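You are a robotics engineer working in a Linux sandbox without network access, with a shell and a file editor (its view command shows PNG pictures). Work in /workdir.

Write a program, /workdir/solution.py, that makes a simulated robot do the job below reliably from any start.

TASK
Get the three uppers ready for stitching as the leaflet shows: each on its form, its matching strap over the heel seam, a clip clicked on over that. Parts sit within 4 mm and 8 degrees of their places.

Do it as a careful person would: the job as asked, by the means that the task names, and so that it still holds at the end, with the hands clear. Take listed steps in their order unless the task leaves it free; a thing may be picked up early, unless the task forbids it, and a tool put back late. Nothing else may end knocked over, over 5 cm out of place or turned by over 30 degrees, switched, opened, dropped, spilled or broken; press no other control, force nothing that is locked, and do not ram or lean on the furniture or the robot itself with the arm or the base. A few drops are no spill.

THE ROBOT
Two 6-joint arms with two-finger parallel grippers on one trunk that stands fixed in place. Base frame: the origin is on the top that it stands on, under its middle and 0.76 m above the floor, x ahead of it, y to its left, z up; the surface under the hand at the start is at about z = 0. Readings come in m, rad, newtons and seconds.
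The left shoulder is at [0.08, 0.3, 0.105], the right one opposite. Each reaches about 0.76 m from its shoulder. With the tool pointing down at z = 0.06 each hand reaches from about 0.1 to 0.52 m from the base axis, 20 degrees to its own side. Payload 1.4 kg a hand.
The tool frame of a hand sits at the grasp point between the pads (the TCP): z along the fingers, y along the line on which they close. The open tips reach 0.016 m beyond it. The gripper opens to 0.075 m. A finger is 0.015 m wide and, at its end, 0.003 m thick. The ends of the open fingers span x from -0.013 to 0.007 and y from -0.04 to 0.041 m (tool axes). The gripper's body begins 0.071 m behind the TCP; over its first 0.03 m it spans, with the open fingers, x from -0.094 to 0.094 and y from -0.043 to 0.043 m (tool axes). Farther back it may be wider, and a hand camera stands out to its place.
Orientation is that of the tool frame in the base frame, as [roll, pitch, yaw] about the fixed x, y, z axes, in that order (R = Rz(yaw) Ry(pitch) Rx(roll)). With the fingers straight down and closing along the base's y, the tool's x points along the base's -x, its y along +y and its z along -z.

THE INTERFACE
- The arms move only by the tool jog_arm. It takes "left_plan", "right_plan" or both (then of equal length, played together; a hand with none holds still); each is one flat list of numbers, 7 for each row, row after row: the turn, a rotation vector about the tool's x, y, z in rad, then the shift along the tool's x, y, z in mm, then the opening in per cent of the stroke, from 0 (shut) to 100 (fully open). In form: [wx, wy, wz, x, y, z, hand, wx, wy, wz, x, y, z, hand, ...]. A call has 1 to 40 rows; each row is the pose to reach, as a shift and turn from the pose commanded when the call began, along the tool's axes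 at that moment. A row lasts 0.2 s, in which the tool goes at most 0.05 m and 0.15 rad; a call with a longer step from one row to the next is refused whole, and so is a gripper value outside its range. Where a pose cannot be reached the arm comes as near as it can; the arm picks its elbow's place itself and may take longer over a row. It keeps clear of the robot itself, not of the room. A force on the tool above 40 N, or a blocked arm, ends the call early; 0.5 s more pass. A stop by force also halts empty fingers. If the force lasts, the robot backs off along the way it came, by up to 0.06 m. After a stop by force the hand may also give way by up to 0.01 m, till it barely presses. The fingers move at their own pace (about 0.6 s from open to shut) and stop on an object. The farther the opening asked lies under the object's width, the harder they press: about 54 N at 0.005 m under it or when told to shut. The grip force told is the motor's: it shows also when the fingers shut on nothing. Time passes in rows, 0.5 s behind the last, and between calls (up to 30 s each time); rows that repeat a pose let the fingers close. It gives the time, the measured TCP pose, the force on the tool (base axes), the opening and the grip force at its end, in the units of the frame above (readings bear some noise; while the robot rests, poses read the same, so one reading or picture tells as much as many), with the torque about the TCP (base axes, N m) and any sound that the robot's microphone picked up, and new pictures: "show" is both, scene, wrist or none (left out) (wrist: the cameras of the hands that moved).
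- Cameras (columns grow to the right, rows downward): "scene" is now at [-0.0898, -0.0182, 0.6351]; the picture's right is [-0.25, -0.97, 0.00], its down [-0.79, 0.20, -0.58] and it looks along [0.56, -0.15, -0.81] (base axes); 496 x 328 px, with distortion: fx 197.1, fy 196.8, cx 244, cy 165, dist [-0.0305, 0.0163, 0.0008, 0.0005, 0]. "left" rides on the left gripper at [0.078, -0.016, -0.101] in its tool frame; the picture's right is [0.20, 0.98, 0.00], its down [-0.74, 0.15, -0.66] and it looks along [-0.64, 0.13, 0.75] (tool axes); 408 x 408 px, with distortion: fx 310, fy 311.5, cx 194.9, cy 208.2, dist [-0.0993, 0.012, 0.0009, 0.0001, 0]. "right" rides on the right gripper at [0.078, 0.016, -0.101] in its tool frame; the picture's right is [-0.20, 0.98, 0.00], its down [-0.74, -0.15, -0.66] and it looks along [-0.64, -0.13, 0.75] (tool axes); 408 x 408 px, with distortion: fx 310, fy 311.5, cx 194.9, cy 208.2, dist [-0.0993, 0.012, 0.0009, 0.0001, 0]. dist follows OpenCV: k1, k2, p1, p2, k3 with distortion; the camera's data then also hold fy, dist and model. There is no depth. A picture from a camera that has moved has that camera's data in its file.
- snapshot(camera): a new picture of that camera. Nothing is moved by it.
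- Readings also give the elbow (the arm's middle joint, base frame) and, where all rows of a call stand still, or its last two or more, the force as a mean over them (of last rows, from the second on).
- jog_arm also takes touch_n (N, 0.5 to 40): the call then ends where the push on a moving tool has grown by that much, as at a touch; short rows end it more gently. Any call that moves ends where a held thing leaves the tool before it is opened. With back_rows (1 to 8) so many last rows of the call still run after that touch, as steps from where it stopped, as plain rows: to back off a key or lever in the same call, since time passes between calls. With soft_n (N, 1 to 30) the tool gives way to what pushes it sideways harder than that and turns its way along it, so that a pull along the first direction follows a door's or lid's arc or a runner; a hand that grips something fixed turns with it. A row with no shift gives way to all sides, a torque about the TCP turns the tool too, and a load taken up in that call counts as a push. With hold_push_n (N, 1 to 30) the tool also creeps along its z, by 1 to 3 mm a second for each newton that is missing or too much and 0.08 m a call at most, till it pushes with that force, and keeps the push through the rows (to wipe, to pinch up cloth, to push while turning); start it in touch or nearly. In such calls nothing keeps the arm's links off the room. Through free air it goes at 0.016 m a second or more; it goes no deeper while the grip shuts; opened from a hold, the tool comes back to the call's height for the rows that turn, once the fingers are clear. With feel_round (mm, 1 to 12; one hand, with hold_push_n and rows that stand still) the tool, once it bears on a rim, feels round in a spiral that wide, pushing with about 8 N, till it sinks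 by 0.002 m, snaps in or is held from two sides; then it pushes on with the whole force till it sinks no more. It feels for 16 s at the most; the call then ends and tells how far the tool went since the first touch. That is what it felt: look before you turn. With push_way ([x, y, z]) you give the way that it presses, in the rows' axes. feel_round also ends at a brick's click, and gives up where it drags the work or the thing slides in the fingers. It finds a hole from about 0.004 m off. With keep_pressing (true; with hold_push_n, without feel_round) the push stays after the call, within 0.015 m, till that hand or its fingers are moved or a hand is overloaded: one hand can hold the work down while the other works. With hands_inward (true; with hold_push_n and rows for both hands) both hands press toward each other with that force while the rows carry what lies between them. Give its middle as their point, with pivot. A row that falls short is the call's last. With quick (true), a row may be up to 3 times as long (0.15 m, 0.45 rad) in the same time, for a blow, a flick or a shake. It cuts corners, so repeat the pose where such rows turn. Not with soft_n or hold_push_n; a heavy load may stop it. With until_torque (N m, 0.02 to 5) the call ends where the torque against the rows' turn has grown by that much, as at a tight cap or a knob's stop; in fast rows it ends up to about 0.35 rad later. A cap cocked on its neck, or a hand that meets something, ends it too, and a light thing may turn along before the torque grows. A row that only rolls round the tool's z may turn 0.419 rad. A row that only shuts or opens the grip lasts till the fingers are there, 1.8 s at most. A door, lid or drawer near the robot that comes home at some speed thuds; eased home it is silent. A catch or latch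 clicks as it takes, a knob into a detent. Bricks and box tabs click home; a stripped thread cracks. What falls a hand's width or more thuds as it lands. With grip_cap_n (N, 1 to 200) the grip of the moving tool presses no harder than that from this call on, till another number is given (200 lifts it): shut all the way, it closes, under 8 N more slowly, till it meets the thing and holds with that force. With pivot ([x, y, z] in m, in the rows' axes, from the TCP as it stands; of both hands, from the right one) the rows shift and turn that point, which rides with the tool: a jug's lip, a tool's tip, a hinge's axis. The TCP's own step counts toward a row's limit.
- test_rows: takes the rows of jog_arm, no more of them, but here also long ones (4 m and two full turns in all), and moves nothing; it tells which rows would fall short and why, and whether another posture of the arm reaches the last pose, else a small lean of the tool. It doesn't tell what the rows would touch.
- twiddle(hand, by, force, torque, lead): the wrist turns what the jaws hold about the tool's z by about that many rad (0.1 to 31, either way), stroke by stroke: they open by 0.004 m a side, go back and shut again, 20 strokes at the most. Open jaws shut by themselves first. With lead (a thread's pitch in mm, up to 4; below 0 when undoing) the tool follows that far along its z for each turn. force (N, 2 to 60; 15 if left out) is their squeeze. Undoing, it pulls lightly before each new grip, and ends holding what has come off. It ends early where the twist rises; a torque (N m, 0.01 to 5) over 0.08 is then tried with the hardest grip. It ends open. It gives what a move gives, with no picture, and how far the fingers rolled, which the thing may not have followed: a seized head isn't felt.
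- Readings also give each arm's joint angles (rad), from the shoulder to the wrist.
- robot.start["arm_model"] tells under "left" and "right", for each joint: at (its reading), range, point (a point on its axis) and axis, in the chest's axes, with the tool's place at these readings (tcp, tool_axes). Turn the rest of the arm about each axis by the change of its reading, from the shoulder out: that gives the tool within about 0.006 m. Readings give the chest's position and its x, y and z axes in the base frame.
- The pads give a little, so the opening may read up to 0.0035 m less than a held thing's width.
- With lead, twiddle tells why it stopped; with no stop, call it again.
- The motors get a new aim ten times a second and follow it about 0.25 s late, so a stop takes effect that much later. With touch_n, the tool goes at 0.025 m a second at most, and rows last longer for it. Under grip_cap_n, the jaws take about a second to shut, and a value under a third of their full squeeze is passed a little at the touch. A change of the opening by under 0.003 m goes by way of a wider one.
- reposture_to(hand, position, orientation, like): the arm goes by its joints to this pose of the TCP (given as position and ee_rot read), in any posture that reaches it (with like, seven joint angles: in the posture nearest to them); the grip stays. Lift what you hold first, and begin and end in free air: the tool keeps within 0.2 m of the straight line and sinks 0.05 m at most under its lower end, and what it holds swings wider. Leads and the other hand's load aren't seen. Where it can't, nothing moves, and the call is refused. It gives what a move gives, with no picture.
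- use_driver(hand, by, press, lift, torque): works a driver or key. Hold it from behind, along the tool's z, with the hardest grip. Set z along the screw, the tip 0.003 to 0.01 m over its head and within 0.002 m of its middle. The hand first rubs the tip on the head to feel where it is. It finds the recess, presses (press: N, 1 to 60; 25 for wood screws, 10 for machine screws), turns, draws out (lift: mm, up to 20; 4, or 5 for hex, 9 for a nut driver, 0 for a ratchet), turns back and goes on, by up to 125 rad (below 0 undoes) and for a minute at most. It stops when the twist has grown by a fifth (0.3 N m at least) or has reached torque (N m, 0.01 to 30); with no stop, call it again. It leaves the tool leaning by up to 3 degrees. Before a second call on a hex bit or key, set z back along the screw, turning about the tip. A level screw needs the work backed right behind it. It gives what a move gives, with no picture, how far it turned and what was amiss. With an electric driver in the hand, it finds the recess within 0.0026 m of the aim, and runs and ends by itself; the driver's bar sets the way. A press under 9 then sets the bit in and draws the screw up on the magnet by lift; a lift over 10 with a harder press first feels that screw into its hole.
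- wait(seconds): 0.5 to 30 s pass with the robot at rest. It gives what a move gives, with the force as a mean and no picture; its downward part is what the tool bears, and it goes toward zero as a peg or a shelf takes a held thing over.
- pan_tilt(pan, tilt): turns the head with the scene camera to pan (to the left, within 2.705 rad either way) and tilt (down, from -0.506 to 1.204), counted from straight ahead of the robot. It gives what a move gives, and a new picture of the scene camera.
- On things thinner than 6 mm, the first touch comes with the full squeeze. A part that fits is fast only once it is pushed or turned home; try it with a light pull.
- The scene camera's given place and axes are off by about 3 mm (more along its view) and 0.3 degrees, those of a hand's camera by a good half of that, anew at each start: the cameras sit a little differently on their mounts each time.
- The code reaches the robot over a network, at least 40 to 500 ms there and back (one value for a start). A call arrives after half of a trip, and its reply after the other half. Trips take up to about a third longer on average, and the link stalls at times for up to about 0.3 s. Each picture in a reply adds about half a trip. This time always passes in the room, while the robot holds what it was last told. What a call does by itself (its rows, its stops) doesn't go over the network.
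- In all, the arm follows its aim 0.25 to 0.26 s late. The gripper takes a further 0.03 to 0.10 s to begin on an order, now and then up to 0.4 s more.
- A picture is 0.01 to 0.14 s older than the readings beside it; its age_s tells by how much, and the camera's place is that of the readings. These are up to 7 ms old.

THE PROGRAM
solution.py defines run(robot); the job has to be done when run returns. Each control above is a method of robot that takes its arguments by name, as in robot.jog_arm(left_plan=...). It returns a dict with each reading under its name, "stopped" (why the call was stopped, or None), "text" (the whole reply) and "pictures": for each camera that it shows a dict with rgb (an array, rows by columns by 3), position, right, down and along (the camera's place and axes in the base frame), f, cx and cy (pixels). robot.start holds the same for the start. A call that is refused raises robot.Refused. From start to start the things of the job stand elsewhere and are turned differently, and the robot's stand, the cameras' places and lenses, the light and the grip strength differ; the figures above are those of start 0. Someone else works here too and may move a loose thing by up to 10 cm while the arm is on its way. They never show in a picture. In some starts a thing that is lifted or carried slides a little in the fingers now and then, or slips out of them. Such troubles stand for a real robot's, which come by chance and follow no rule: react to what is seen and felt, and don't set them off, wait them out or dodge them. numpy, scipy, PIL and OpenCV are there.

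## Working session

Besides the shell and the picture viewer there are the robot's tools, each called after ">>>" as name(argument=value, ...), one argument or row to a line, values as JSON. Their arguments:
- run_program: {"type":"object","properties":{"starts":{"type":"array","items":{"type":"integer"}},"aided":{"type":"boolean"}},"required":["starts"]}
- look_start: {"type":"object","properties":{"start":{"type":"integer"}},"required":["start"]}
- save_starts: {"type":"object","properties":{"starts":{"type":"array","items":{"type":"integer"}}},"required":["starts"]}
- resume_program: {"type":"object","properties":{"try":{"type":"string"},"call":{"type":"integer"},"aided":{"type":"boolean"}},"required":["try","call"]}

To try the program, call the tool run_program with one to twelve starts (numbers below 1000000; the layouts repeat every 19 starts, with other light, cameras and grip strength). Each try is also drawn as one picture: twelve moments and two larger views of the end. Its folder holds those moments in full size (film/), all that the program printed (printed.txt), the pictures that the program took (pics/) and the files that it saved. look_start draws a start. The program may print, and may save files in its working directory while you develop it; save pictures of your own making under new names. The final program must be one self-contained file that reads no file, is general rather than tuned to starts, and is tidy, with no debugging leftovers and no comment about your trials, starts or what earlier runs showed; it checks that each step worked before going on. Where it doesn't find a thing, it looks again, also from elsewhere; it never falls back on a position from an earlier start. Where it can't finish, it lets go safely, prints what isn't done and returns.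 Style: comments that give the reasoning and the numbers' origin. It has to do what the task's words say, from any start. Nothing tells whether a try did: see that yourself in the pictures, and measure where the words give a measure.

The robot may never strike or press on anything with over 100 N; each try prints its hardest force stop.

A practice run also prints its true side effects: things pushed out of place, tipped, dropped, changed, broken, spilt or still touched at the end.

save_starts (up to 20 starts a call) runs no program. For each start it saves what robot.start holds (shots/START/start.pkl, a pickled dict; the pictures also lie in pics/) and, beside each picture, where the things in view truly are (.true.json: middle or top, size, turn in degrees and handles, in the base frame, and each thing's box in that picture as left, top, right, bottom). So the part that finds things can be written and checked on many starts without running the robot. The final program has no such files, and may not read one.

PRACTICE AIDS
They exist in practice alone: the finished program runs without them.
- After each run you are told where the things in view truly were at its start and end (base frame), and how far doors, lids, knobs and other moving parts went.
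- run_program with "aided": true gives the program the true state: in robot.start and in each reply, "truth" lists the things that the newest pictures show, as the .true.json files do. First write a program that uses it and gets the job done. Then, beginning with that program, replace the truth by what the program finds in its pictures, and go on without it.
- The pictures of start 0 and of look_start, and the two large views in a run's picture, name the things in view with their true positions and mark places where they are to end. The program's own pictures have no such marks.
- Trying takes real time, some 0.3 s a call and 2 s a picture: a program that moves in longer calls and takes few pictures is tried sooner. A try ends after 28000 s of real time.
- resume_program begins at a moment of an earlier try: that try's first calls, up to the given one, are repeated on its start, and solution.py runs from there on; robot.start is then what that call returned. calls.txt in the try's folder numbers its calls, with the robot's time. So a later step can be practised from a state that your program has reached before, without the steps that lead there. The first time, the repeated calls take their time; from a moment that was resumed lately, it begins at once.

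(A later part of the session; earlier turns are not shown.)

```bash
cd /workdir; cat src/p4_belief.py src/p4b_kinds.py src/p5_motion.py
```

```text
# ----------------------------------------------------------------------------------- belief

def spread(x, y, z, about_x, about_y, about_z):
    """Standard deviations of a pose, given in mm and degrees."""
    return np.r_[np.array([x, y, z]) * MM, np.array([about_x, about_y, about_z]) * DEG]


class Belief:
    """The filter's state: small corrections to the arms, cameras and parts, and their covariance."""

    def __init__(self):
        self.x, self.P = np.zeros(0), np.zeros((0, 0))

    def add(self, sigma):
        slots = slice(len(self.x), len(self.x) + len(sigma))
        self.x, self.P = np.pad(self.x, (0, len(sigma))), np.pad(self.P, (0, len(sigma)))
        self.fade(slots, np.diag(sigma))
        return slots

    def fade(self, slots, root, keep=0.):
        """Forget what is known of these corrections, but for the share `keep`; `root` is that of their covariance."""
        self.x[slots] *= keep
        self.P[slots] *= keep
        self.P[:, slots] *= keep
        self.P[slots, slots] += root @ root.T * (1 - keep ** 2)

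    def updated(self, information, pull):
        return self.x + np.linalg.solve(np.eye(len(self.x)) + self.P @ information, self.P @ pull)


class Part:
    """A rigid thing.  Its pose is its parent's, then `anchor`, then the filter's correction."""

    def __init__(self, belief, name, mesh=None, paint=None, kind=None):
        self.belief, self.name, self.mesh, self.paint, self.kind = belief, name, mesh, paint, kind
        self.parent, self.anchor, self.lost_at = None, None, None  # no anchor: not found yet, or lost
        self.slots, self.sigma = belief.add(np.zeros(6)), np.zeros(6)

    def put(self, parent, anchor, sigma):
        """`sigma` tells how far it may be off, along and about the parent's axes."""
        self.parent, self.anchor, self.sigma = parent, anchor, sigma
        self.belief.fade(self.slots, np.kron(np.eye(2), anchor[:3, :3].T) * sigma)

    def loosen(self, sigma=None):
        """Allow for its having moved since the last picture."""
        self.put(self.parent, self.local(), self.sigma if sigma is None else sigma)

    def lose(self):
        if self.known():
            self.lost_at = self.pose()
        self.parent, self.anchor = None, None

    def local(self, x=None):
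        return self.anchor @ step((self.belief.x if x is None else x)[self.slots])

    def pose(self, x=None):
        return self.parent.pose(x) @ self.local(x) if self.parent else self.local(x)

    def lineage(self):
        return [self] + (self.parent.lineage() if self.parent else [])

    def known(self):
        return all(part.anchor is not None for part in self.lineage())


class Tool(Part):
    """A hand where it truly is, from the joint readings.

    An arm's error is explained to half a millimetre by a shifted and tilted base, an offset
    at each joint and a sag of the elbow and the wrist; the rest is `play`, which changes slowly
    with the posture."""

    PLAY = np.diag(spread(0.6, 0.6, 0.6, 0.2, 0.2, 0.2))

    def __init__(self, belief, side):
        super().__init__(belief, side + " hand")
        self.side, self.anchor, self.joints = side, np.eye(4), np.zeros(6)
        self.play = self.slots
        belief.add(np.r_[spread(3, 3, 3, 0.8, 0.8, 0.5), np.array([1.5, 1.5, 2, 2, 3, 3, 1, 0.3, 0.3]) * DEG])
        self.slots = slice(self.play.start, len(belief.x))
        belief.fade(self.play, self.PLAY)

    def read(self, T):
        joints = solve_joints(self.side, T)
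        self.belief.fade(self.play, self.PLAY, keep=np.exp(-np.sum((joints - self.joints) ** 2)))
        self.joints = joints

    def errors(self, joints, x=None):
        """The poses of the play and of the base, and how far each joint is off its reading."""
        play, base, offsets, sag = np.split((self.belief.x if x is None else x)[self.slots], [6, 12, 18])
        # The levers that gravity has on the elbow and the two wrist joints.
        forearm, hand, roll = joints[..., 1:3].sum(-1), joints[..., 1:4].sum(-1), joints[..., 4]
        levers = np.zeros_like(joints)
        levers[..., 2:5] = np.stack([np.sin(forearm - FOREARM_BEND), np.sin(hand) * np.cos(roll),
                                     np.cos(hand) * np.sin(roll)], -1)
        return step(play), step(base), offsets + np.r_[0, 0, sag, 0] * levers

    def true_pose(self, joints, x=None):
        play, base, off = self.errors(joints, x)
        return base @ chain(self.side, joints + off)[-1] @ play

    def local(self, x=None):
        return self.true_pose(self.joints, x)

    def joints_for(self, T):
        """The joint readings at which the hand truly is at pose T, or at each of a stack of poses."""
        play, base, _ = self.errors(self.joints)
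        joints = solve_joints(self.side, inverse(base) @ T @ inverse(play))
        return joints - self.errors(joints)[2]


class Fit:
    """The filter's update for one picture: `subjects` are fitted, `others` only hide them."""

    # Blur and the meshes' own errors limit what one picture can tell about a part.
    FLOOR = spread(0.2, 0.2, 0.2, 0.15, 0.15, 0.15)

    def __init__(self, view, camera, subjects, others, start=None):
        """`start` is a pose in the camera's axes for the first subject, to begin the fit from."""
        belief = camera.belief
        self.belief, self.view, self.camera, self.subjects = belief, view, camera, subjects

        def poses(x, parts):
            back = inverse(camera.pose(x))
            return [back @ part.pose(x) for part in parts]

        gains = self.gains(camera, poses)
        x = belief.x
        if start is not None:
            weighed = gains[0].T / (10 * self.FLOOR) ** 2
            x = belief.updated(weighed @ gains[0], weighed @ gap(poses(x, subjects)[0], start))
        reaches = [None] * len(subjects)
        for lap in itertools.count():
            items = list(zip([part.mesh for part in subjects + others], poses(x, subjects + others)))
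            self.outlines = [Outline(view, items, k) for k in range(len(subjects))]
            for k, outline in enumerate(self.outlines):
                if lap == 0:  # search as far as the belief leaves open
                    slopes = outline.misses(items[k][1])[1] @ gains[k]
                    doubt = np.sqrt(np.max(((slopes @ belief.P) * slopes).sum(1), initial=0))
                    reaches[k] = np.clip(2 * doubt, 3, 12 if start is None else 7)
                else:
                    reaches[k] = max(2, 0.7 * reaches[k])
                outline.search(reaches[k])
            for _ in range(3):
                self.information, pull = self.evidence(poses(x, subjects), gains, reaches)
                x = belief.updated(self.information, pull + self.information @ (x - belief.x))
            if lap > 1 and max(reaches) == 2:
                break
        self.x = x
        self.shown, self.matched = {}, {}
        for part, outline, T in zip(subjects, self.outlines, poses(x, subjects)):
            matched = (abs(outline.misses(T)[0]) < outline.slack) & (outline.clear > 0.3)
            self.shown[part], self.matched[part] = np.sum(matched | outline.sure), np.sum(matched)

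    def gains(self, camera, poses):
        """How each correction moves each subject as the camera sees it."""
        x = self.belief.x
        gains = np.zeros((len(self.subjects), 6, len(x)))
        backs = [inverse(T) for T in poses(x, self.subjects)]
        for link in {link for part in self.subjects + [camera] for link in part.lineage()}:
            for slot in range(link.slots.start, link.slots.stop):
                nudged = x + 1e-4 * (np.arange(len(x)) == slot)
                for k, T in enumerate(poses(nudged, self.subjects)):
                    D = (backs[k] @ T) * 1e4
                    gains[k, :, slot] = D[0, 3], D[1, 3], D[2, 3], D[2, 1], D[0, 2], D[1, 0]
        return gains

    def evidence(self, poses, gains, reaches):
        information, pull = 0, 0
        for outline, T, gain, reach in zip(self.outlines, poses, gains, reaches):
            miss, slope = outline.misses(T)
            # Borders scatter by 0.5 px; far ones are mostly wrong ones and count little.
            weight = outline.clear / (1 + (miss / outline.slack / max(0.4, 0.2 * reach)) ** 2) / (0.5 * outline.slack) ** 2
            # Blur may also move all of a part's borders outward, by 0.2 px.
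            slope = np.c_[slope, np.ones(len(miss))]
            sharp = slope.T @ (slope * weight[:, None])
            soften = np.linalg.inv(np.eye(7) + sharp * np.r_[self.FLOOR, 0.2] ** 2)
            information += gain.T @ (soften @ sharp)[:6, :6] @ gain
            pull -= gain.T @ (soften @ slope.T @ (weight * miss))[:6]
        return information, pull

    def share(self, part):
        """The share of the part's borders that the picture bears out; a few borders prove nothing."""
        return self.matched.get(part, 0) / max(self.shown.get(part, 0), 12)

    def accept(self):
        P = np.linalg.solve(np.eye(len(self.x)) + self.belief.P @ self.information, self.belief.P)
        self.belief.x, self.belief.P = self.x, (P + P.T) / 2


# --------------------------------------------------------------------------------- handling

# How far a part may be from where it was last seen, by what it rests on.
ON_TABLE = spread(6, 6, 0.3, 0.2, 0.2, 3)        # flat, but it may have been nudged
ON_FORM = spread(0.7, 0.7, 0.15, 0.1, 0.1, 0.4)  # an upper has 1.5 mm of play round its form
ON_EDGE = spread(2, 0.5, 0.3, 2, 1, 1.5)         # straps and clips slide along what they hang on
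FALLEN = spread(3, 3, 0.4, 1, 1, 5)              # a strap or clip that lies on something level
LET_GO = spread(1.5, 1.5, 2, 2, 2, 2)
ASTRAY = spread(5, 5, 6, 6, 6, 4)

# A strap's fold rests on the rim, at the seam: half a wall in from the heel's outside and 0.5 mm
# more, since the wall curves away under its edges.  The clip rests on the fold.
HOOK = {paint: shift(-1.8 * MM * size, (-120.2 * size + WALL / 2 + 0.5) * MM, 56.1 * MM * size)
        for paint, size in SIZE.items()}
CLIP_SEAT = shift(z=STRAP_THICKNESS * MM)

STROKE = 0.075
# The hand's pose in the part's axes before and after the pads have closed, the part's width there,
# the opening to come with, and a cost that ranks the grips; one more move of a part costs 1.
Grip = namedtuple("Grip", "pose hold span opening cost")


def pinch(height, thickness, width, yaw, lean):
    """A grip at this height of a strap or clip (mm), with the pads 5 mm from their tips."""
    T = up(pointing(yaw, lean) @ shift(-1.4 * MM, 0, -11 * MM), height * MM)
    span = (width if yaw % 180 else thickness) * MM
    # At a lean of -35 degrees the camera looks down the part's length and sees next to nothing of it.
    return Grip(T, T, span, span + 14 * MM,
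                abs(lean - 10) / 150 + 0.3 * (yaw % 180 > 0) + 3 * ramp(-abs(lean + 35), -35, 0) ** 2)


def top_pinches(section, shoulder=-np.inf):
    """Grips near the top, with the pads above a thicker `shoulder` (mm).

    Those across the width and those that lean far get a fallen part upright again."""
    grips, pad = [], MM * np.array([(-3.8, 0, 15.9), (6.6, 0, 15.9), (6.9, 0, 4), (-14.6, 0, 4)])  # its last 12 mm
    for yaw, lean in itertools.product((0, 180, 90, 270), [*range(-60, 61, 5), -70, 70, -80, 80, -95, 95]):
        grip = pinch(*section, yaw, lean)
        T = up(grip.pose, 0 if yaw % 180 else max(0, shoulder * MM - moved(grip.pose, pad)[:, 2].min()))
        grips.append(grip._replace(pose=T, hold=T))
    return grips


def rough_pinches(*sections):
    """Grips that get a fallen part out of a corner: narrow, or askew, so that the closing pads turn it."""
    grips = []
    for section, yaw, lean, twist, slant in itertools.product(
            sections, (0, 180, 90, 270), (60, 75, 90, 105, 120, -60, -75, -90, -105, -120), (0, 17, -17, 34, -34), (0, 20, -20)):
        if not (slant and yaw % 180):  # lying flat, it is too low for a slanted hand
            grip, pivot = pinch(*section, yaw, lean), shift(1.4 * MM, 0, 11 * MM)
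            grips.append(grip._replace(pose=grip.pose @ pivot @ turn(Z, twist * DEG) @ turn(X, slant * DEG) @ inverse(pivot),
                                       opening=grip.span + (7 + abs(twist) / 3.4 + abs(slant) / 5) * MM,
                                       cost=grip.cost + 0.3 + (abs(twist) + abs(slant)) / 60))
    return grips


def waist_grips():
    """Grips across an upper's waist, low down where the walls are upright, from behind the heel or the toe.

    Far out the arm can only come at a slant; the closing pads then roll the upper by half of it."""
    grips = []
    for yaw, lean, slant in itertools.product((90, -90), (8, 0, 16, -8, 22), (0, 8, -8, 15, -15, 22, -22)):
        pose, hold = [shift(0, -0.035, 0.023) @ turn(Y, angle * DEG) @ pointing(yaw, lean) for angle in (slant, slant / 2)]
        grips.append(Grip(pose, hold, 0.054, STROKE, abs(lean - 8) / 100 + (slant / 12) ** 2 + 0.1 * (yaw < 0)))
    return grips



def lying(side, tipped):
    """A strap or clip turned about its length and tipped over along x (degrees); side 0 is that of the long leg."""
    return turn(Y, tipped * DEG) @ turn(Z, (side + 90) * DEG)


# How each kind of part is handled.  To clear what is under the fingers, a grip may be taken up to
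# `give` higher, and the part let go up to `fall` higher.  The hand looks from the heights in `hovers`
# before it takes the part, and from each (height, way back from the toe) in `approach` before it
# lowers it in strides.  `slip` is how it may shift in the hand, `rests` how it can lie on the table.
Kind = namedtuple("Kind", "grips rough give fall hovers approach stride slip rests")
UPPER_KIND = Kind(waist_grips(), [], 16 * MM, 16 * MM, (0.065, 0.042), [(0.035, 0), (0.018, 0)], 4 * MM,
                  spread(2, 0.5, 3, 1.5, 2.5, 1.5), [np.eye(4)])
# The long leg goes down outside the heel first and then comes in, till the short one is over the rim.
STRAP_KIND = Kind(top_pinches((-4.3, 8.4, 15)), rough_pinches((-4.3, 8.4, 15), (-15, 8.6, 14)), 6 * MM, 13 * MM,
                  (0.04, 0.018), [(0.057, 0.006), (0.028, 0.004), (0.027, 0)], 2.5 * MM, spread(0.4, 0.3, 2, 1.5, 3, 1.5),
                  [lying(90, 90), lying(-90, 90), lying(0, 88.5), lying(180, 93)])
# The pads take the tab and stay 2.8 mm clear of the bow.
CLIP_KIND = Kind(top_pinches((9, 4.9, 12), shoulder=4.5), rough_pinches((10, 4.9, 12), (-4, 13.2, 13)), 6 * MM, 5 * MM,
                 (0.04, 0.016), [(0.035, 0), (0.02, 0)], 2 * MM, spread(0.4, 0.3, 2, 1.5, 3, 1.5),
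                 [lying(90, 90), lying(0, 95), lying(0, 105), lying(0, 0)])


def resting(part, T, height=0.):
    """Pose T, raised or lowered till the part stands on a surface of this height."""
    return up(T, height - moved(T, part.mesh.points)[:, 2].min())


# ------------------------------------------------------------------------------------- room

def lattice(x, y, z):
    """Points about 25 mm apart on the surface of a block (mm)."""
    axes = [np.linspace(low, high, int((high - low) / 25) + 2) for low, high in (x, y, z)]
    points = np.array(list(itertools.product(*axes)))
    return MM * points[((points == points.min(0)) | (points == points.max(0))).any(1)]


# The fingers' rail, the gripper's body with the camera, and the wrist (tool axes).
BODY = np.vstack([lattice((-60, 14), (-62, 62), (-75, -55)), lattice((-94, 94), (-43, 43), (-120, -71)),
                  lattice((-85, 0), (-40, 40), (-220, -150))])


@functools.cache
def finger_points(span, opening):
    """Points round the room that the fingers sweep between these two widths (tool axes)."""
    cuts = np.array(FINGER_CUTS) * MM
    z = np.linspace(cuts[0, 0], cuts[-1, 0], 30)
    low, high, inner, outer = [np.interp(z, cuts[:, 0], column) for column in cuts[:, 1:].T]
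    edges = [(k, x) for k in range(30) for x in np.linspace(low[k], high[k], 5 if k == 29 else 2)]
    return np.array([(x, way * y, z[k]) for k, x in edges for way in (1, -1)
                     for y in np.linspace(span / 2 + inner[k], opening / 2 + outer[k] + MM, 6)])


def clearance(points, boxes):
    """Each point's distance from the nearest box (pose, low corner, high corner); negative inside."""
    least = np.full(points.shape[:-1], np.inf)
    for T, low, high in boxes:
        local = moved(inverse(T), points)
        out = np.maximum(low - local, local - high)
        least = np.minimum(least, np.linalg.norm(np.maximum(out, 0), axis=-1) + np.minimum(out.max(-1), 0))
    return least


class Relief:
    """The height of the things over each square millimetre of the table."""

    CORNER, SIZE = np.array([-0.2, -1.]), np.array([1000, 1700])

    def __init__(self, things):
        self.exact = np.zeros(self.SIZE[::-1], np.float32)
        faces = np.vstack([moved(thing.pose(), thing.mesh.points)[thing.mesh.faces] for thing in things])
        faces = faces[np.cross(faces[:, 1] - faces[:, 0], faces[:, 2] - faces[:, 0])[:, 2] > 0]
        tops = faces[..., 2].max(1)
        for k in np.argsort(tops):
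            cv2.fillConvexPoly(self.exact, self.squares(faces[k]), tops[k])
        self.widened = cv2.dilate(self.exact, np.ones((25, 25)))  # to close the gaps between BODY's points

    def squares(self, points):
        return np.clip(np.round((points[..., :2] - self.CORNER) / MM), 0, self.SIZE - 1).astype(np.int32)

    def under(self, points, widened=False):
        column, row = np.moveaxis(self.squares(points), -1, 0)
        return (self.widened if widened else self.exact)[row, column]

    def lift(self, T, fingers):
        """How much higher a hand at T must be for its fingers to clear things by 1 mm, its body by 8."""
        fingers, body = moved(T, fingers), moved(T, BODY)
        return np.maximum(np.maximum((self.under(fingers) - fingers[..., 2]).max(-1) + MM, 0),
                          (self.under(body, True) - body[..., 2]).max(-1) + 8 * MM)


# ----------------------------------------------------------------------------------- motion

class Trouble(Exception):
    """A step did not work out; the text says what was seen or felt."""


JOINT_MARGIN = 0.02  # the arm rests up to 0.01 rad off its command; twice that is kept from a joint's end


class Arm:
    """One arm with its gripper and camera.  All poses that it is given are true ones."""

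    def __init__(self, cell, side):
        self.cell, self.side, self.opening = cell, side, STROKE
        self.held, self.grasp = None, None  # the part in the fingers, and the grip that it was taken with
        belief, way = cell.belief, 1 if side == "right" else -1
        self.tool = Tool(belief, side)
        # The camera's nominal mount; at each start it sits about a millimetre off that.
        self.camera = Part(belief, side + " camera")
        self.camera.put(self.tool, frame([-0.2025 * way, 0.9793, 0], [-0.6426, -0.1329 * way, 0.7546],
                                         [0.0778, 0.016 * way, -0.1007]), spread(1.5, 1, 1.6, 0.15, 0.15, 0.15))
        self.fingers = Part(belief, "fingers")
        self.housing = Part(belief, "housing", block((-60, 14), (-75, 75), (-100, -50), FINGER))
        self.camera.blinds = [self.fingers, self.housing]
        for part in self.camera.blinds:
            part.put(self.tool, np.eye(4), np.zeros(6))

    def read(self, reply):
        self.reading = shift(*reply[self.side + "_position"])
        self.reading[:3, :3] = Rotation.from_euler("xyz", reply[self.side + "_ee_rot"]).as_matrix()
        self.width = reply[self.side + "_grip_width"]
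        self.force = np.array(reply[self.side + "_wrist_force"])
        self.tool.read(self.reading)
        self.fingers.mesh = fingers_mesh(self.width)

    def outline(self, links=6):
        """Generous blocks round the arm's first links, for what it hides in the pictures."""
        _, shoulder, elbow, wrist, _, _, tool = chain(self.side, self.tool.joints)
        blocks = [((-50, 50), (-50, 50), (-105, 45), shift(*SHOULDER[self.side])),
                  ((-42, 42), (-50, 50), (-42, 305), shoulder), ((-95, 10), (-45, 45), (0, 280), elbow),
                  ((-90, 45), (-50, 50), (-35, 115), wrist), ((-85, 100), (-65, 65), (-170, -55), tool),
                  ((-50, 12), (-55, 55), (-55, 20), tool)]
        return functools.reduce(Mesh.__add__, [block(x, y, z, FINGER).placed(T) for x, y, z, T in blocks[:links]])

    def margin(self, T):
        return joint_margin(self.tool.joints_for(T)) - JOINT_MARGIN

    def within_reach(self, T):
        """The pose itself or, since the wrist cannot bend far enough higher up, with the fingers leant outward."""
        across = np.cross(T[:3, 3] - SHOULDER[self.side], [0, 0, 1])
        across = T[:3, :3].T @ across / np.linalg.norm(across)
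        leant = (T @ step(np.r_[0, 0, 0, across * lean * DEG]) for lean in range(0, 46, 3))
        return next((pose for pose in leant if self.margin(pose) > 0), T)

    def jog(self, steps):
        """One call; `steps` lead from where the hand is."""
        plan = [float(v) for x in steps for v in (*x[3:], *x[:3] / MM, 100 * self.opening / STROKE)]
        reply = self.cell.call("jog_arm", **{self.side + "_plan": plan})
        if self.held and self.width < self.grasp.span / 2:
            lost, self.held = self.held, None
            lost.lose()
            raise Trouble(f"the {lost.name} has left the fingers")
        if reply["stopped"]:
            raise Trouble(f"the {self.side} arm was stopped: {reply['stopped']}")

    def follow(self, readings):
        """Rows count from the hand's reading, so the arm's lag never adds up from call to call."""
        readings = list(readings) + [readings[-1]]  # the last row lets the arm come to rest
        for k in range(0, len(readings), 30):
            self.jog([gap(self.reading, T) for T in readings[k:k + 30]])

    def grip(self, opening):
        self.opening = float(np.clip(opening, 0, STROKE))
        self.jog([np.zeros(6)] * 3)

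    def glide(self, goal, stride=0.015):
        """Go straight to `goal`."""
        if self.margin(goal) < -JOINT_MARGIN:
            raise Trouble(f"the {self.side} arm cannot reach the pose")
        way = gap(self.reading, chain(self.side, self.tool.joints_for(goal))[-1])
        rows = int(max(np.linalg.norm(way[:3]) / stride, np.linalg.norm(way[3:]) / 0.08)) + 1
        self.follow([self.reading @ step(way * (k + 1) / rows) for k in range(rows)])

    def rise(self, height):
        """Go straight up, or as far as the arm can without leaning."""
        for part in (1, 0.8, 0.6, 0.4, 0.2):
            goal = up(self.tool.pose(), height * part)
            if self.margin(goal) > -JOINT_MARGIN / 2:
                self.glide(goal, stride=0.008)
                return

    def settle(self, goal, tolerance=0.6 * MM):
        """Friction leaves the hand 1 to 3 mm off its command: steer the rest away."""
        for _ in range(5):
            if np.linalg.norm(self.force) > 9:  # in free air it reads under 5 N
                raise Trouble(f"the {self.side} hand has met something")
            error = gap(self.tool.pose(), goal)
            if np.linalg.norm(error[:3]) > 0.01 or np.linalg.norm(error[3:]) > 0.08:
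                self.glide(goal)
            elif np.linalg.norm(error[:3]) > tolerance or np.linalg.norm(error[3:]) > 0.7 * DEG:
                self.jog([0.8 * error])
            else:
                return

    def lower(self, goal, stride, press=7 * MM):
        """Go down to `goal` in short calls that each steer back to the vertical line through it.

        Ends at a click, or when the hand lags `press` behind its command: the arm is a spring of
        about 1 N/mm, and a truer gauge than the force reading with the joints' friction in it.
        Then eases off.  Returns the height left over the goal."""
        lag, clicks, now = 0., self.cell.clicks, self.tool.pose()
        for _ in range(60):
            left = now[2, 3] - goal[2, 3]
            if left < 0.4 * MM or lag > press or self.cell.clicks > clicks:
                break
            drop = min(left + 0.3 * MM, stride)
            # A gain of 0.6 sideways keeps the joints' stick and slip from swinging up.
            self.jog([np.r_[-drop * now[2, :3], 0, 0, 0] + 0.6 * gap(now, up(goal, left))])
            before, now = now, self.tool.pose()
            lag = max(0., lag + drop - (before[2, 3] - now[2, 3]))
        if lag > 3 * MM:  # up to 2 mm are the joints' friction
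            self.jog([np.r_[(lag - 1.5 * MM) * now[2, :3], 0, 0, 0]])
        return left

    def draw_up(self, height, across):
        """Go up in short calls that sway 1.2 mm to either side along `across`.

        Rubbing steadily on one side, a strap would lift its upper's heel till the wall wedges
        between its legs; at each change of side the heel drops back."""
        start = self.tool.pose()
        for k in range(1, round(height / (3 * MM)) + 1):
            goal = up(shift(*across * 1.2 * MM * (-1) ** k) @ start, 3 * MM * k)
            self.jog([gap(self.tool.pose(), goal)])

    def travel(self, goal):
        """Go to `goal` by the joints, on the shortest of some routes that keeps clear of things."""
        def joints_for(T):
            joints = self.tool.joints_for(self.within_reach(T))
            return np.clip(joints, JOINT_LOW + JOINT_MARGIN, JOINT_HIGH - JOINT_MARGIN)

        def raised(T, height):
            return up(T, max(height - T[2, 3], 0))

        start, boxes = self.tool.pose(), self.cell.obstacles(self.held)
        points = np.vstack([BODY[::2], self.fingers.mesh.points])
        if self.held:
            mesh = self.held.mesh
            points = np.vstack([points, moved(self.held.local(), mesh.points[::len(mesh.points) // 60 + 1])])
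        routes = []
        for height, radius in itertools.product((0, 0.10, 0.13, 0.16, 0.2), (None, 0.3, 0.24)):
            stops = [joints_for(raised(T, height)) for T in (start, goal)]
            if radius:  # draw the hand in on the way, as round the leaflet's edge
                between = [self.tool.true_pose(stops[0] + (stops[1] - stops[0]) * part) for part in (0.2, 0.8)]
                outs = [T[:2, 3] - SHOULDER[self.side][:2] for T in between]
                stops[1:1] = [joints_for(shift(*out * (radius / np.linalg.norm(out) - 1)) @ T)
                              for T, out in zip(between, outs)]
            stops = [self.tool.joints] + stops + [joints_for(goal)]
            path = np.vstack([np.linspace(a, b, int(abs(b - a).max() / 0.05) + 2)[1:] for a, b in zip(stops, stops[1:])])
            swept = moved(np.array([self.tool.true_pose(joints) for joints in path]), points)
            tight = np.maximum(0.03 - clearance(swept, boxes).min(1), 0) / 0.01
            routes.append((np.sum(tight ** 3) + abs(np.diff(stops, axis=0)).sum(), stops))
        stops = min(routes, key=lambda route: route[0])[1]
        readings = []
        for a, b in zip(stops, stops[1:]):
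            # Rows of 35 mm and 0.11 rad leave room for the lag below the 50 mm and 0.15 rad allowed.
            fine = [chain(self.side, joints)[-1] for joints in np.linspace(a, b, 11)]
            hops = np.array([gap(A, B) for A, B in zip(fine, fine[1:])]) * 10 / np.repeat([0.035, 0.11], 3)
            rows = int(np.linalg.norm(hops.reshape(-1, 3), axis=1).max()) + 1
            readings += [chain(self.side, joints)[-1] for joints in np.linspace(a, b, rows + 1)[1:]]
        self.follow(readings)

    def gaze(self, point, distance, yaws, lean=10):
        """Bring the camera so far from the point, looking toward the first of the yaws (degrees) that it can.

        At a lean of -20 degrees it looks about straight down."""
        boxes, points = self.cell.obstacles(), np.vstack([BODY, fingers_mesh(STROKE).points])
        for mores, back, yaw in itertools.product([(0, -10, 10), (-20, 20, 30)], (0, 0.03, 0.06), yaws):
          for more in mores:
            # The point then shows a little below the picture's middle, clear of the open fingers.
            T = shift(*point) @ pointing(yaw, lean + more) @ shift(0.01, 0, 0.12 - distance - back)
            if self.margin(T) > 0.02 and clearance(moved(T, points), boxes).min() > 0.012:
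                self.opening = self.opening if self.held else STROKE
                self.travel(T)
                return True
        return False

    def park(self, swing=None, reach=0.3):
        """Wait high above the table, turned by `swing` degrees about the shoulder or else aside."""
        if swing is None:
            swing = -50 if self.side == "right" else 35
        goal = shift(*SHOULDER[self.side][:2]) @ turn(Z, swing * DEG) @ shift(reach, 0, 0.17) @ pointing(0, 22)
        if apart(self.tool.pose(), goal)[0] > 0.03:
            self.travel(goal)
```

```bash
cd /workdir; cat src/p6_cell.py src/p7_plan.py
```

```text
# ------------------------------------------------------------------------------- the cell

GOOD = 0.55  # share of borders matched: a right fit has over 0.7, in deep shade 0.58; a wrong one under 0.5
# Where to look for a part: at `poses` on a parent, each moved by the level `shifts`, within `sigma`.
Guess = namedtuple("Guess", "parent sigma poses shifts")
# Swing (degrees) and reach of the right and the left arm, and the head's pan, for views past the arms.
LOOKOUTS = [((), (), 0), ((50, 0.45), (), -0.7),
            ((-75, 0.42), (70, 0.42), 0.15), ((70, 0.45), (70, 0.42), -0.95)]
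POLE = block((-45, 45), (-45, 45), (0, 40), FINGER)  # the foot of the head's pole, which slants backward


class Cell:
    """The robot and what it knows of the things round it."""

    def __init__(self, robot):
        belief = Belief()
        self.robot, self.belief, self.clicks = robot, belief, 0
        self.arms = {side: Arm(self, side) for side in ("right", "left")}
        self.head, self.shade = Part(belief, "head camera"), Part(belief, "robot")
        self.shade.anchor, self.head.blinds = np.eye(4), [self.shade]
        self.board = Part(belief, "board", board_mesh(), WOOD)
        self.holder = Part(belief, "holder", holder_mesh(), WOOD)
        self.uppers = {paint: Part(belief, f"{name} upper", upper_mesh(paint), paint, UPPER_KIND)
                       for paint, name in NAMES.items()}
        self.straps = {paint: Part(belief, f"{name} strap", strap_mesh(paint), paint, STRAP_KIND)
                       for paint, name in NAMES.items()}
        self.clips = [Part(belief, "clip", clip_mesh(), YELLOW, CLIP_KIND) for _ in CLIP_SLOTS]
        self.things = [self.board, self.holder, *self.uppers.values(), *self.straps.values(), *self.clips]
        for clip, slot in zip(self.clips, CLIP_SLOTS):
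            clip.put(self.holder, slot, ON_EDGE)
        self.read(robot.start)

    def read(self, reply):
        self.reply = reply
        self.clicks += any(sound in str(reply.get("heard")) for sound in ("snap", "click"))
        for arm in self.arms.values():
            arm.read(reply)

    def call(self, control, **arguments):
        try:
            reply = getattr(self.robot, control)(**arguments)
        except self.robot.Refused as refusal:
            raise Trouble(f"{control} was refused: {refusal}") from None
        if "right_position" in reply:  # a snapshot comes without readings
            self.read(reply)
        return reply

    def riders(self, part):
        return [thing for thing in self.things if thing.parent is part and thing.anchor is not None]

    def others(self, part):
        """The known things, but for this part and what it carries."""
        return [thing for thing in self.things if thing.known() and part not in thing.lineage()]

    def fixtures(self):
        """Boxes (pose, low corner, high corner) round what is never moved."""
        boxes = [(shift(z=-1), -np.ones(3) * [2, 2, 1], np.ones(3) * [2, 2, 1]),  # the table
                 (shift(), np.array([-0.3, -0.045, 0]), np.array([0.045, 0.045, 1]))]  # the head's pole
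        for shoulder in SHOULDER.values():  # each arm's foot plate and first two joints
            boxes += [(shift(*shoulder[:2]), np.array([-0.05, -0.1, 0]), np.array([0.05, 0.1, 0.025])),
                      (shift(*shoulder[:2]), np.array([-0.05, -0.05, 0]), np.array([0.055, 0.05, 0.15]))]
        if self.board.known():  # the leaflet stands behind the board's toe end and leans away from it
            boxes.append((self.board.pose() @ shift(0, 0.155) @ turn(X, -15 * DEG),
                          np.array([-0.24, 0, -0.05]), np.array([0.24, 0.2, 0.3])))
        return boxes

    def obstacles(self, but=None):
        return self.fixtures() + [(thing.pose(), thing.mesh.points.min(0), thing.mesh.points.max(0))
                                  for thing in self.others(but)]

    # -- looking

    def fit(self, view, camera, subjects, start=None):
        others = [part for part in self.things + camera.blinds if part.known() and part not in subjects]
        return Fit(view, camera, subjects, others, start)

    def covered(self, view, camera, parts, paints):
        """Which pixels show one of these paints on one of these parts."""
        grid = np.stack(np.meshgrid(*[np.arange(1, size, 3) for size in view.size]), -1)
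        back = inverse(camera.pose())
        paint = cast([(part.mesh, back @ part.pose()) for part in parts], view.rays(grid))[1]
        mask = np.isin(paint, paints).reshape(grid.shape[:2]).astype(np.uint8)
        return cv2.resize(mask, tuple(view.size), interpolation=cv2.INTER_NEAREST)

    def blobs(self, view, camera, part, size):
        """Where patches (`size` px or more) of the part's paint lie that no known thing explains."""
        known = self.covered(view, camera, self.others(part) + camera.blinds + [self.shade], [part.paint, FINGER])
        blobs = cv2.GaussianBlur(view.maps[part.paint] * (1 - cv2.dilate(known, np.ones((5, 5)))), (0, 0), size / 2)
        v, u = np.nonzero((blobs == cv2.dilate(blobs, np.ones((17, 17)))) & (blobs > 0.25))
        rays, eye = view.rays(np.c_[u, v][np.argsort(-blobs[v, u])]), camera.pose()
        depth = cast([(thing.mesh, inverse(eye) @ thing.pose()) for thing in self.others(part)], rays)[0]
        depth = np.minimum(depth, eye[2, 3] / np.maximum(-rays @ eye[2, :3], 1e-3))  # or the table
        # The patch is on the part, about half its lying height before what is behind it.
        depth -= 0.02 if part.kind in (None, UPPER_KIND) else 0.005
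        spots = moved(eye, rays * depth[:, None])
        return [spot for spot in spots if spot[0] > -0.05 and np.linalg.norm(spot - SHOULDER["right"]) < 0.82]

    def search(self, view, camera, part, guesses):
        """Fit the likeliest poses of each guess and keep the best, if it is convincing.

        With no sigma in a guess, the part is where it was and the camera is not."""
        riders, hidden = self.riders(part), self.covered(view, camera, camera.blinds, [FINGER]) > 0

        def match(T, shifts, x=None):
            back, shifts = inverse(camera.pose(x)), shifts @ levelled(T)[:3, :3].T
            items = [(part.mesh, back @ T)] + [(rider.mesh, back @ T @ rider.local()) for rider in riders]
            scores = scan(view, items, shifts @ back[:3, :3].T, hidden)
            return scores.max(), shift(*shifts[scores.argmax()]) @ T

        # The head's camera shows so few borders that the painted areas must bear them out; near by,
        # a strap seen on edge has hardly any area.
        before, rated, least = (part.parent, part.anchor, part.sigma), [], 0.35 if camera is self.head else -0.1
        for parent, sigma, poses, shifts in guesses:
            base = parent.pose() if parent else np.eye(4)
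            hits = sorted((match(base @ T, shifts) for T in poses), key=lambda hit: -hit[0])
            for area, T in hits[:5 if len(guesses) < 3 else 2]:
                if area > least - 0.25:
                    if sigma is not None:
                        part.put(parent, inverse(base) @ T, sigma)
                    fit = self.fit(view, camera, [part], inverse(camera.pose()) @ T if sigma is None else None)
                    area = match(part.pose(fit.x), np.zeros((1, 3)), fit.x)[0]
                    if fit.share(part) > GOOD and area > least:
                        rating = (area + 0.5) * fit.share(part) * (0.85 if sigma is ASTRAY else 1)  # it fits anything
                        rated.append((rating, (parent, part.anchor, sigma), fit))
        part.parent, part.anchor, part.sigma = before
        if rated:
            _, found, fit = max(rated, key=lambda choice: choice[0])
            if found[2] is not None:
                part.put(*found)
            fit.accept()
        return bool(rated)

    def spot(self, view, part):
        """Look for a part all over the table in a picture of the head's camera."""
        # Board and holder must be within the right arm's reach; the left can hand uppers on to it.
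        spots = [spot for spot in self.blobs(view, self.head, part, 7)
                 if part.kind or np.linalg.norm(spot - SHOULDER["right"]) < 0.6]
        poses = [shift(*spot[:2]) @ turn(Z, yaw * DEG) for spot in spots[:5] for yaw in range(0, 360, 15)]
        # The blob may lie anywhere on the part.
        return self.search(view, self.head, part, [Guess(None, ON_TABLE, poses, grid_of(*part.mesh.points.max(0)[:2]))])

    def overview(self, picture):
        """The view of the head's camera, with the robot as it stands in it."""
        view, self.head.anchor = View(picture), frame(picture["right"], picture["along"], picture["position"])
        self.shade.mesh = POLE + self.arms["right"].outline() + self.arms["left"].outline()
        return view

    def find(self, *parts):
        """Find big parts with the head's camera, moving the arms out of its way; tells whether all were."""
        for right, left, pan in LOOKOUTS:
            self.arms["left"].park(*left)
            self.arms["right"].park(*right)
            view = self.overview(self.call("pan_tilt", pan=pan, tilt=0.98)["pictures"]["scene"])
            for part in parts:
                if not part.known() and self.spot(view, part):
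                    part.loosen()  # this camera's place is itself some millimetres off
            if all(part.known() for part in parts):
                return True
        return False

    def snap(self, arm):
        self.view = View(self.call("snapshot", camera=arm.side)["pictures"][arm.side])
        self.shade.mesh = POLE + self.arms["right"].outline(1) + self.arms["left"].outline(1)

    def look(self, arm, *wanted, again=False, lenient=False):
        """Fit parts in a picture of the hand's camera; returns those that are not as expected.

        What rides on them, the board and the empty fingers are fitted too: they tie down the camera.
        Those, and if `lenient` all, pass when they show too few borders to be judged."""
        if not again:
            self.snap(arm)
        riders = [rider for part in wanted if part is not self.board for rider in self.riders(part)]
        subjects = list(dict.fromkeys([*wanted, *riders, self.board] + ([] if arm.held else [arm.fingers])))
        missing = []
        while subjects:
            fit = self.fit(self.view, arm.camera, subjects)
            wrong = [part for part in subjects
                     if fit.share(part) < GOOD and (fit.shown[part] > 11 or part in wanted and not lenient)]
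            if not wrong:
                fit.accept()
                break
            missing.append(min(wrong, key=fit.share))
            subjects.remove(missing[-1])
        return missing


def grid_of(x, y):
    """Up to some 400 shifts that cover so much to either side."""
    pitch = max(np.sqrt(x * y) / 10, 1.5 * MM)
    return np.array([(a, b, 0) for a in np.arange(-x, x + pitch / 2, pitch) for b in np.arange(-y, y + pitch / 2, pitch)])


# --------------------------------------------------------------------------------- planning

class Place(namedtuple("Place", "base rest footing release cost", defaults=(np.eye(4), 0.))):
    """Where a part can rest: a pose on another thing or, with no base, on the table.

    `footing` is the part's sigma there, and `release` leads on to the pose in which it is let go."""

    def pose(self):
        return self.base.pose() @ self.rest if self.base else self.rest

    def holds(self, part):
        """Within 3 mm and 6 degrees: the job's 4 and 8, less what the pictures may be off."""
        angle = 1.5 if part.kind is UPPER_KIND else 6  # an upper is long: at 1.5 degrees its ends are 3 mm off
        return part.known() and part.parent is self.base and all(apart(self.rest, part.local()) < [3 * MM, angle * DEG])


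def seat_of(cell, upper):
    return Place(cell.board, SEAT[upper.paint], ON_FORM)


def berths(cell, part):
    """The free places on other things that a part fits."""
    if part.kind in (None, UPPER_KIND):
        return [seat_of(cell, part)] if part.kind else []
    slots, lift = (STRAP_SLOTS, np.eye(4)) if part.kind is STRAP_KIND else (CLIP_SLOTS, CLIP_SEAT)
    places = [Place(cell.holder, slot @ turn(Z, way), ON_EDGE) for slot in slots for way in (0, np.pi) if cell.holder.known()]
    places += [Place(upper, HOOK[paint] @ lift, ON_EDGE, cost=0.4)  # a heel is harder to leave again
               for paint, upper in cell.uppers.items() if seat_of(cell, upper).holds(upper)]
    taken = [thing.pose() for thing in cell.others(part) if thing.kind is part.kind]
    return [place for place in places if all(apart(place.pose(), T)[0] > 0.025 for T in taken)]


def perches(cell, part):
    """Where a strap or clip can wait.  On the holder's straight edges it may be let go aslant: it swings back."""
    places = berths(cell, part)
    return [place for place in places if part.kind is STRAP_KIND and place.base is not cell.holder] + [
        place._replace(release=up(turn(Y, tilt * DEG), 7.5 * MM * abs(np.sin(tilt * DEG))), cost=abs(tilt) / 100)
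        for place in places if place.base is cell.holder for tilt in (0, 25, -25, 48, -48)]


def bench(cell, pitch):
    """Points on the stretch of table that the job's things are laid out on."""
    return moved(cell.board.pose(), [(x, y, 0) for x in np.arange(-0.42, 0.43, pitch) for y in np.arange(-0.23, 0.1, pitch)])


def spots(cell, part, rests):
    """Free places on the table for a part that lies in one of these ways; the nearer, the cheaper."""
    boxes, here = cell.obstacles(part)[1:], part.pose()[:3, 3]
    points = part.mesh.points[::len(part.mesh.points) // 60 + 1]
    rests = [resting(part, turn(Z, yaw * DEG) @ rest) for rest in rests for yaw in range(0, 360, 30)]
    poses = np.array([shift(x, y) @ rest for x, y, _ in bench(cell, 0.06) for rest in rests]).reshape(-1, 4, 4)
    return [Place(None, T, ON_TABLE if part.kind is UPPER_KIND else FALLEN, cost=0.6 + np.linalg.norm(T[:3, 3] - here))
            for T in poses[clearance(moved(poses, points), boxes).min(1) > 0.03]]


class Planner:
    """Finds the cheapest chain of moves that gets a part to a goal.

    A stop on the way lets the hand take a new grip, or the left arm pass the part on to the right."""

    def __init__(self, cell, part):
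        self.cell, self.part, self.kind, self.arms = cell, part, part.kind, list(cell.arms.values())
        self.relief, self.fixtures = Relief(cell.others(part)), cell.fixtures()[1:]

    def lift(self, T, grip):
        return self.relief.lift(T, finger_points(grip.span, grip.opening))

    def strain(self, poses, grip, allowance):
        """For each of the hand's poses and each arm, what it costs to be there; infinite where it cannot be."""
        costs = np.full((len(poses), 2), np.inf)
        # The hand comes from above, so the fingers must point down and close nearly level.
        some = np.flatnonzero((poses[:, 2, 2] < -0.3) & (abs(poses[:, 2, 1]) < 0.42))
        if not len(some):
            return costs
        margins = np.stack([np.minimum(arm.margin(poses[some]), arm.margin(up(poses[some], self.kind.approach[-1][0])))
                            for arm in self.arms], 1)
        some, margins = some[margins.max(1) > -0.01], margins[margins.max(1) > -0.01]
        if len(some):
            T = poses[some]
            lift, room = self.lift(T, grip), clearance(moved(T, BODY[::3]), self.fixtures).min(1)
            cost = 0.6 * lift / allowance + ramp(-room, -0.03, 0) ** 2 + 0.6 * ramp(np.arccos(-T[:, 2, 2]), 0.4, 1.2)
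            costs[some] = np.where((margins > -0.01) & ((lift < allowance) & (room > 0))[:, None],
                                   cost[:, None] + ramp(-margins, -0.12, 0.01) ** 2, np.inf)
        return costs

    def taking(self, grips, poses):
        """Costs by pose, grip and arm; the left arm is the second choice."""
        return np.stack([self.strain(np.array(poses) @ grip.pose, grip, self.kind.give) + grip.cost
                         for grip in grips], 1) + [0, 0.3]

    def putting(self, grips, places):
        """Costs by place, grip and arm; only the right arm is calibrated well enough to fit parts."""
        poses = np.array([place.pose() @ place.release for place in places])
        extra = np.array([[[place.cost, np.inf if place.base else place.cost]] for place in places])
        return np.stack([self.strain(poses @ grip.hold, grip, self.kind.fall) for grip in grips], 1) + extra

    def next_move(self, goals, failed=()):
        """The arm, grip and place of the first move.  Grips like the `failed` ones cost more."""
        part, grips = self.part, self.kind.grips
        if part.parent in [arm.tool for arm in self.arms]:
            firsts = [arm.grasp._replace(hold=inverse(part.local())) for arm in self.arms if arm.held is part]
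            start = np.array([0 if arm.held is part else np.inf for arm in self.arms])
        else:
            firsts = grips + ([] if part.parent else self.kind.rough)
            start = self.taking(firsts, [part.pose()])[0]
            firsts, start = zip(*[(grip, costs + 0.3 * sum(apart(grip.pose, other.pose)[1] < 0.25 for other in failed))
                                  for grip, costs in zip(firsts, start) if costs.min() < np.inf] or [(grips[0], start[0])])
        total, stops = start + self.putting(firsts, goals), []
        upright = part.pose()[2, :3]  # no grip turns a part over on the table
        rests = [rest for rest in self.kind.rests if rest[2, :3] @ upright > 0.5]
        # Stops are only worked out while the best chain so far costs more than one with them would.
        for least, more in [(1.2, lambda: perches(self.cell, part)), (2.6, lambda: spots(self.cell, part, rests))]:
            if total.min() > least and (stops := stops + more()):
                taking, putting = self.taking(grips, [stop.pose() for stop in stops]), self.putting(grips, goals + stops)
                ahead = np.r_[np.zeros(len(goals)), np.full(len(stops), np.inf)][:, None, None]
                for _ in range(3):
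                    ahead[len(goals):, 0, 0] = 1 + (taking + (putting + ahead).min(0)).min((1, 2))
                best = np.argsort(ahead.ravel())[:150]
                total = np.full((len(ahead), len(firsts), 2), np.inf)
                total[best] = start + self.putting(firsts, [(goals + stops)[k] for k in best]) + ahead[best]
        if total.min() == np.inf:
            raise Trouble(f"no grip gets the {part.name} from where it is to its place")
        place, grip, arm = np.unravel_index(total.argmin(), total.shape)
        self.cost = total.min()
        return self.arms[arm], firsts[grip], (goals + stops)[place]
```

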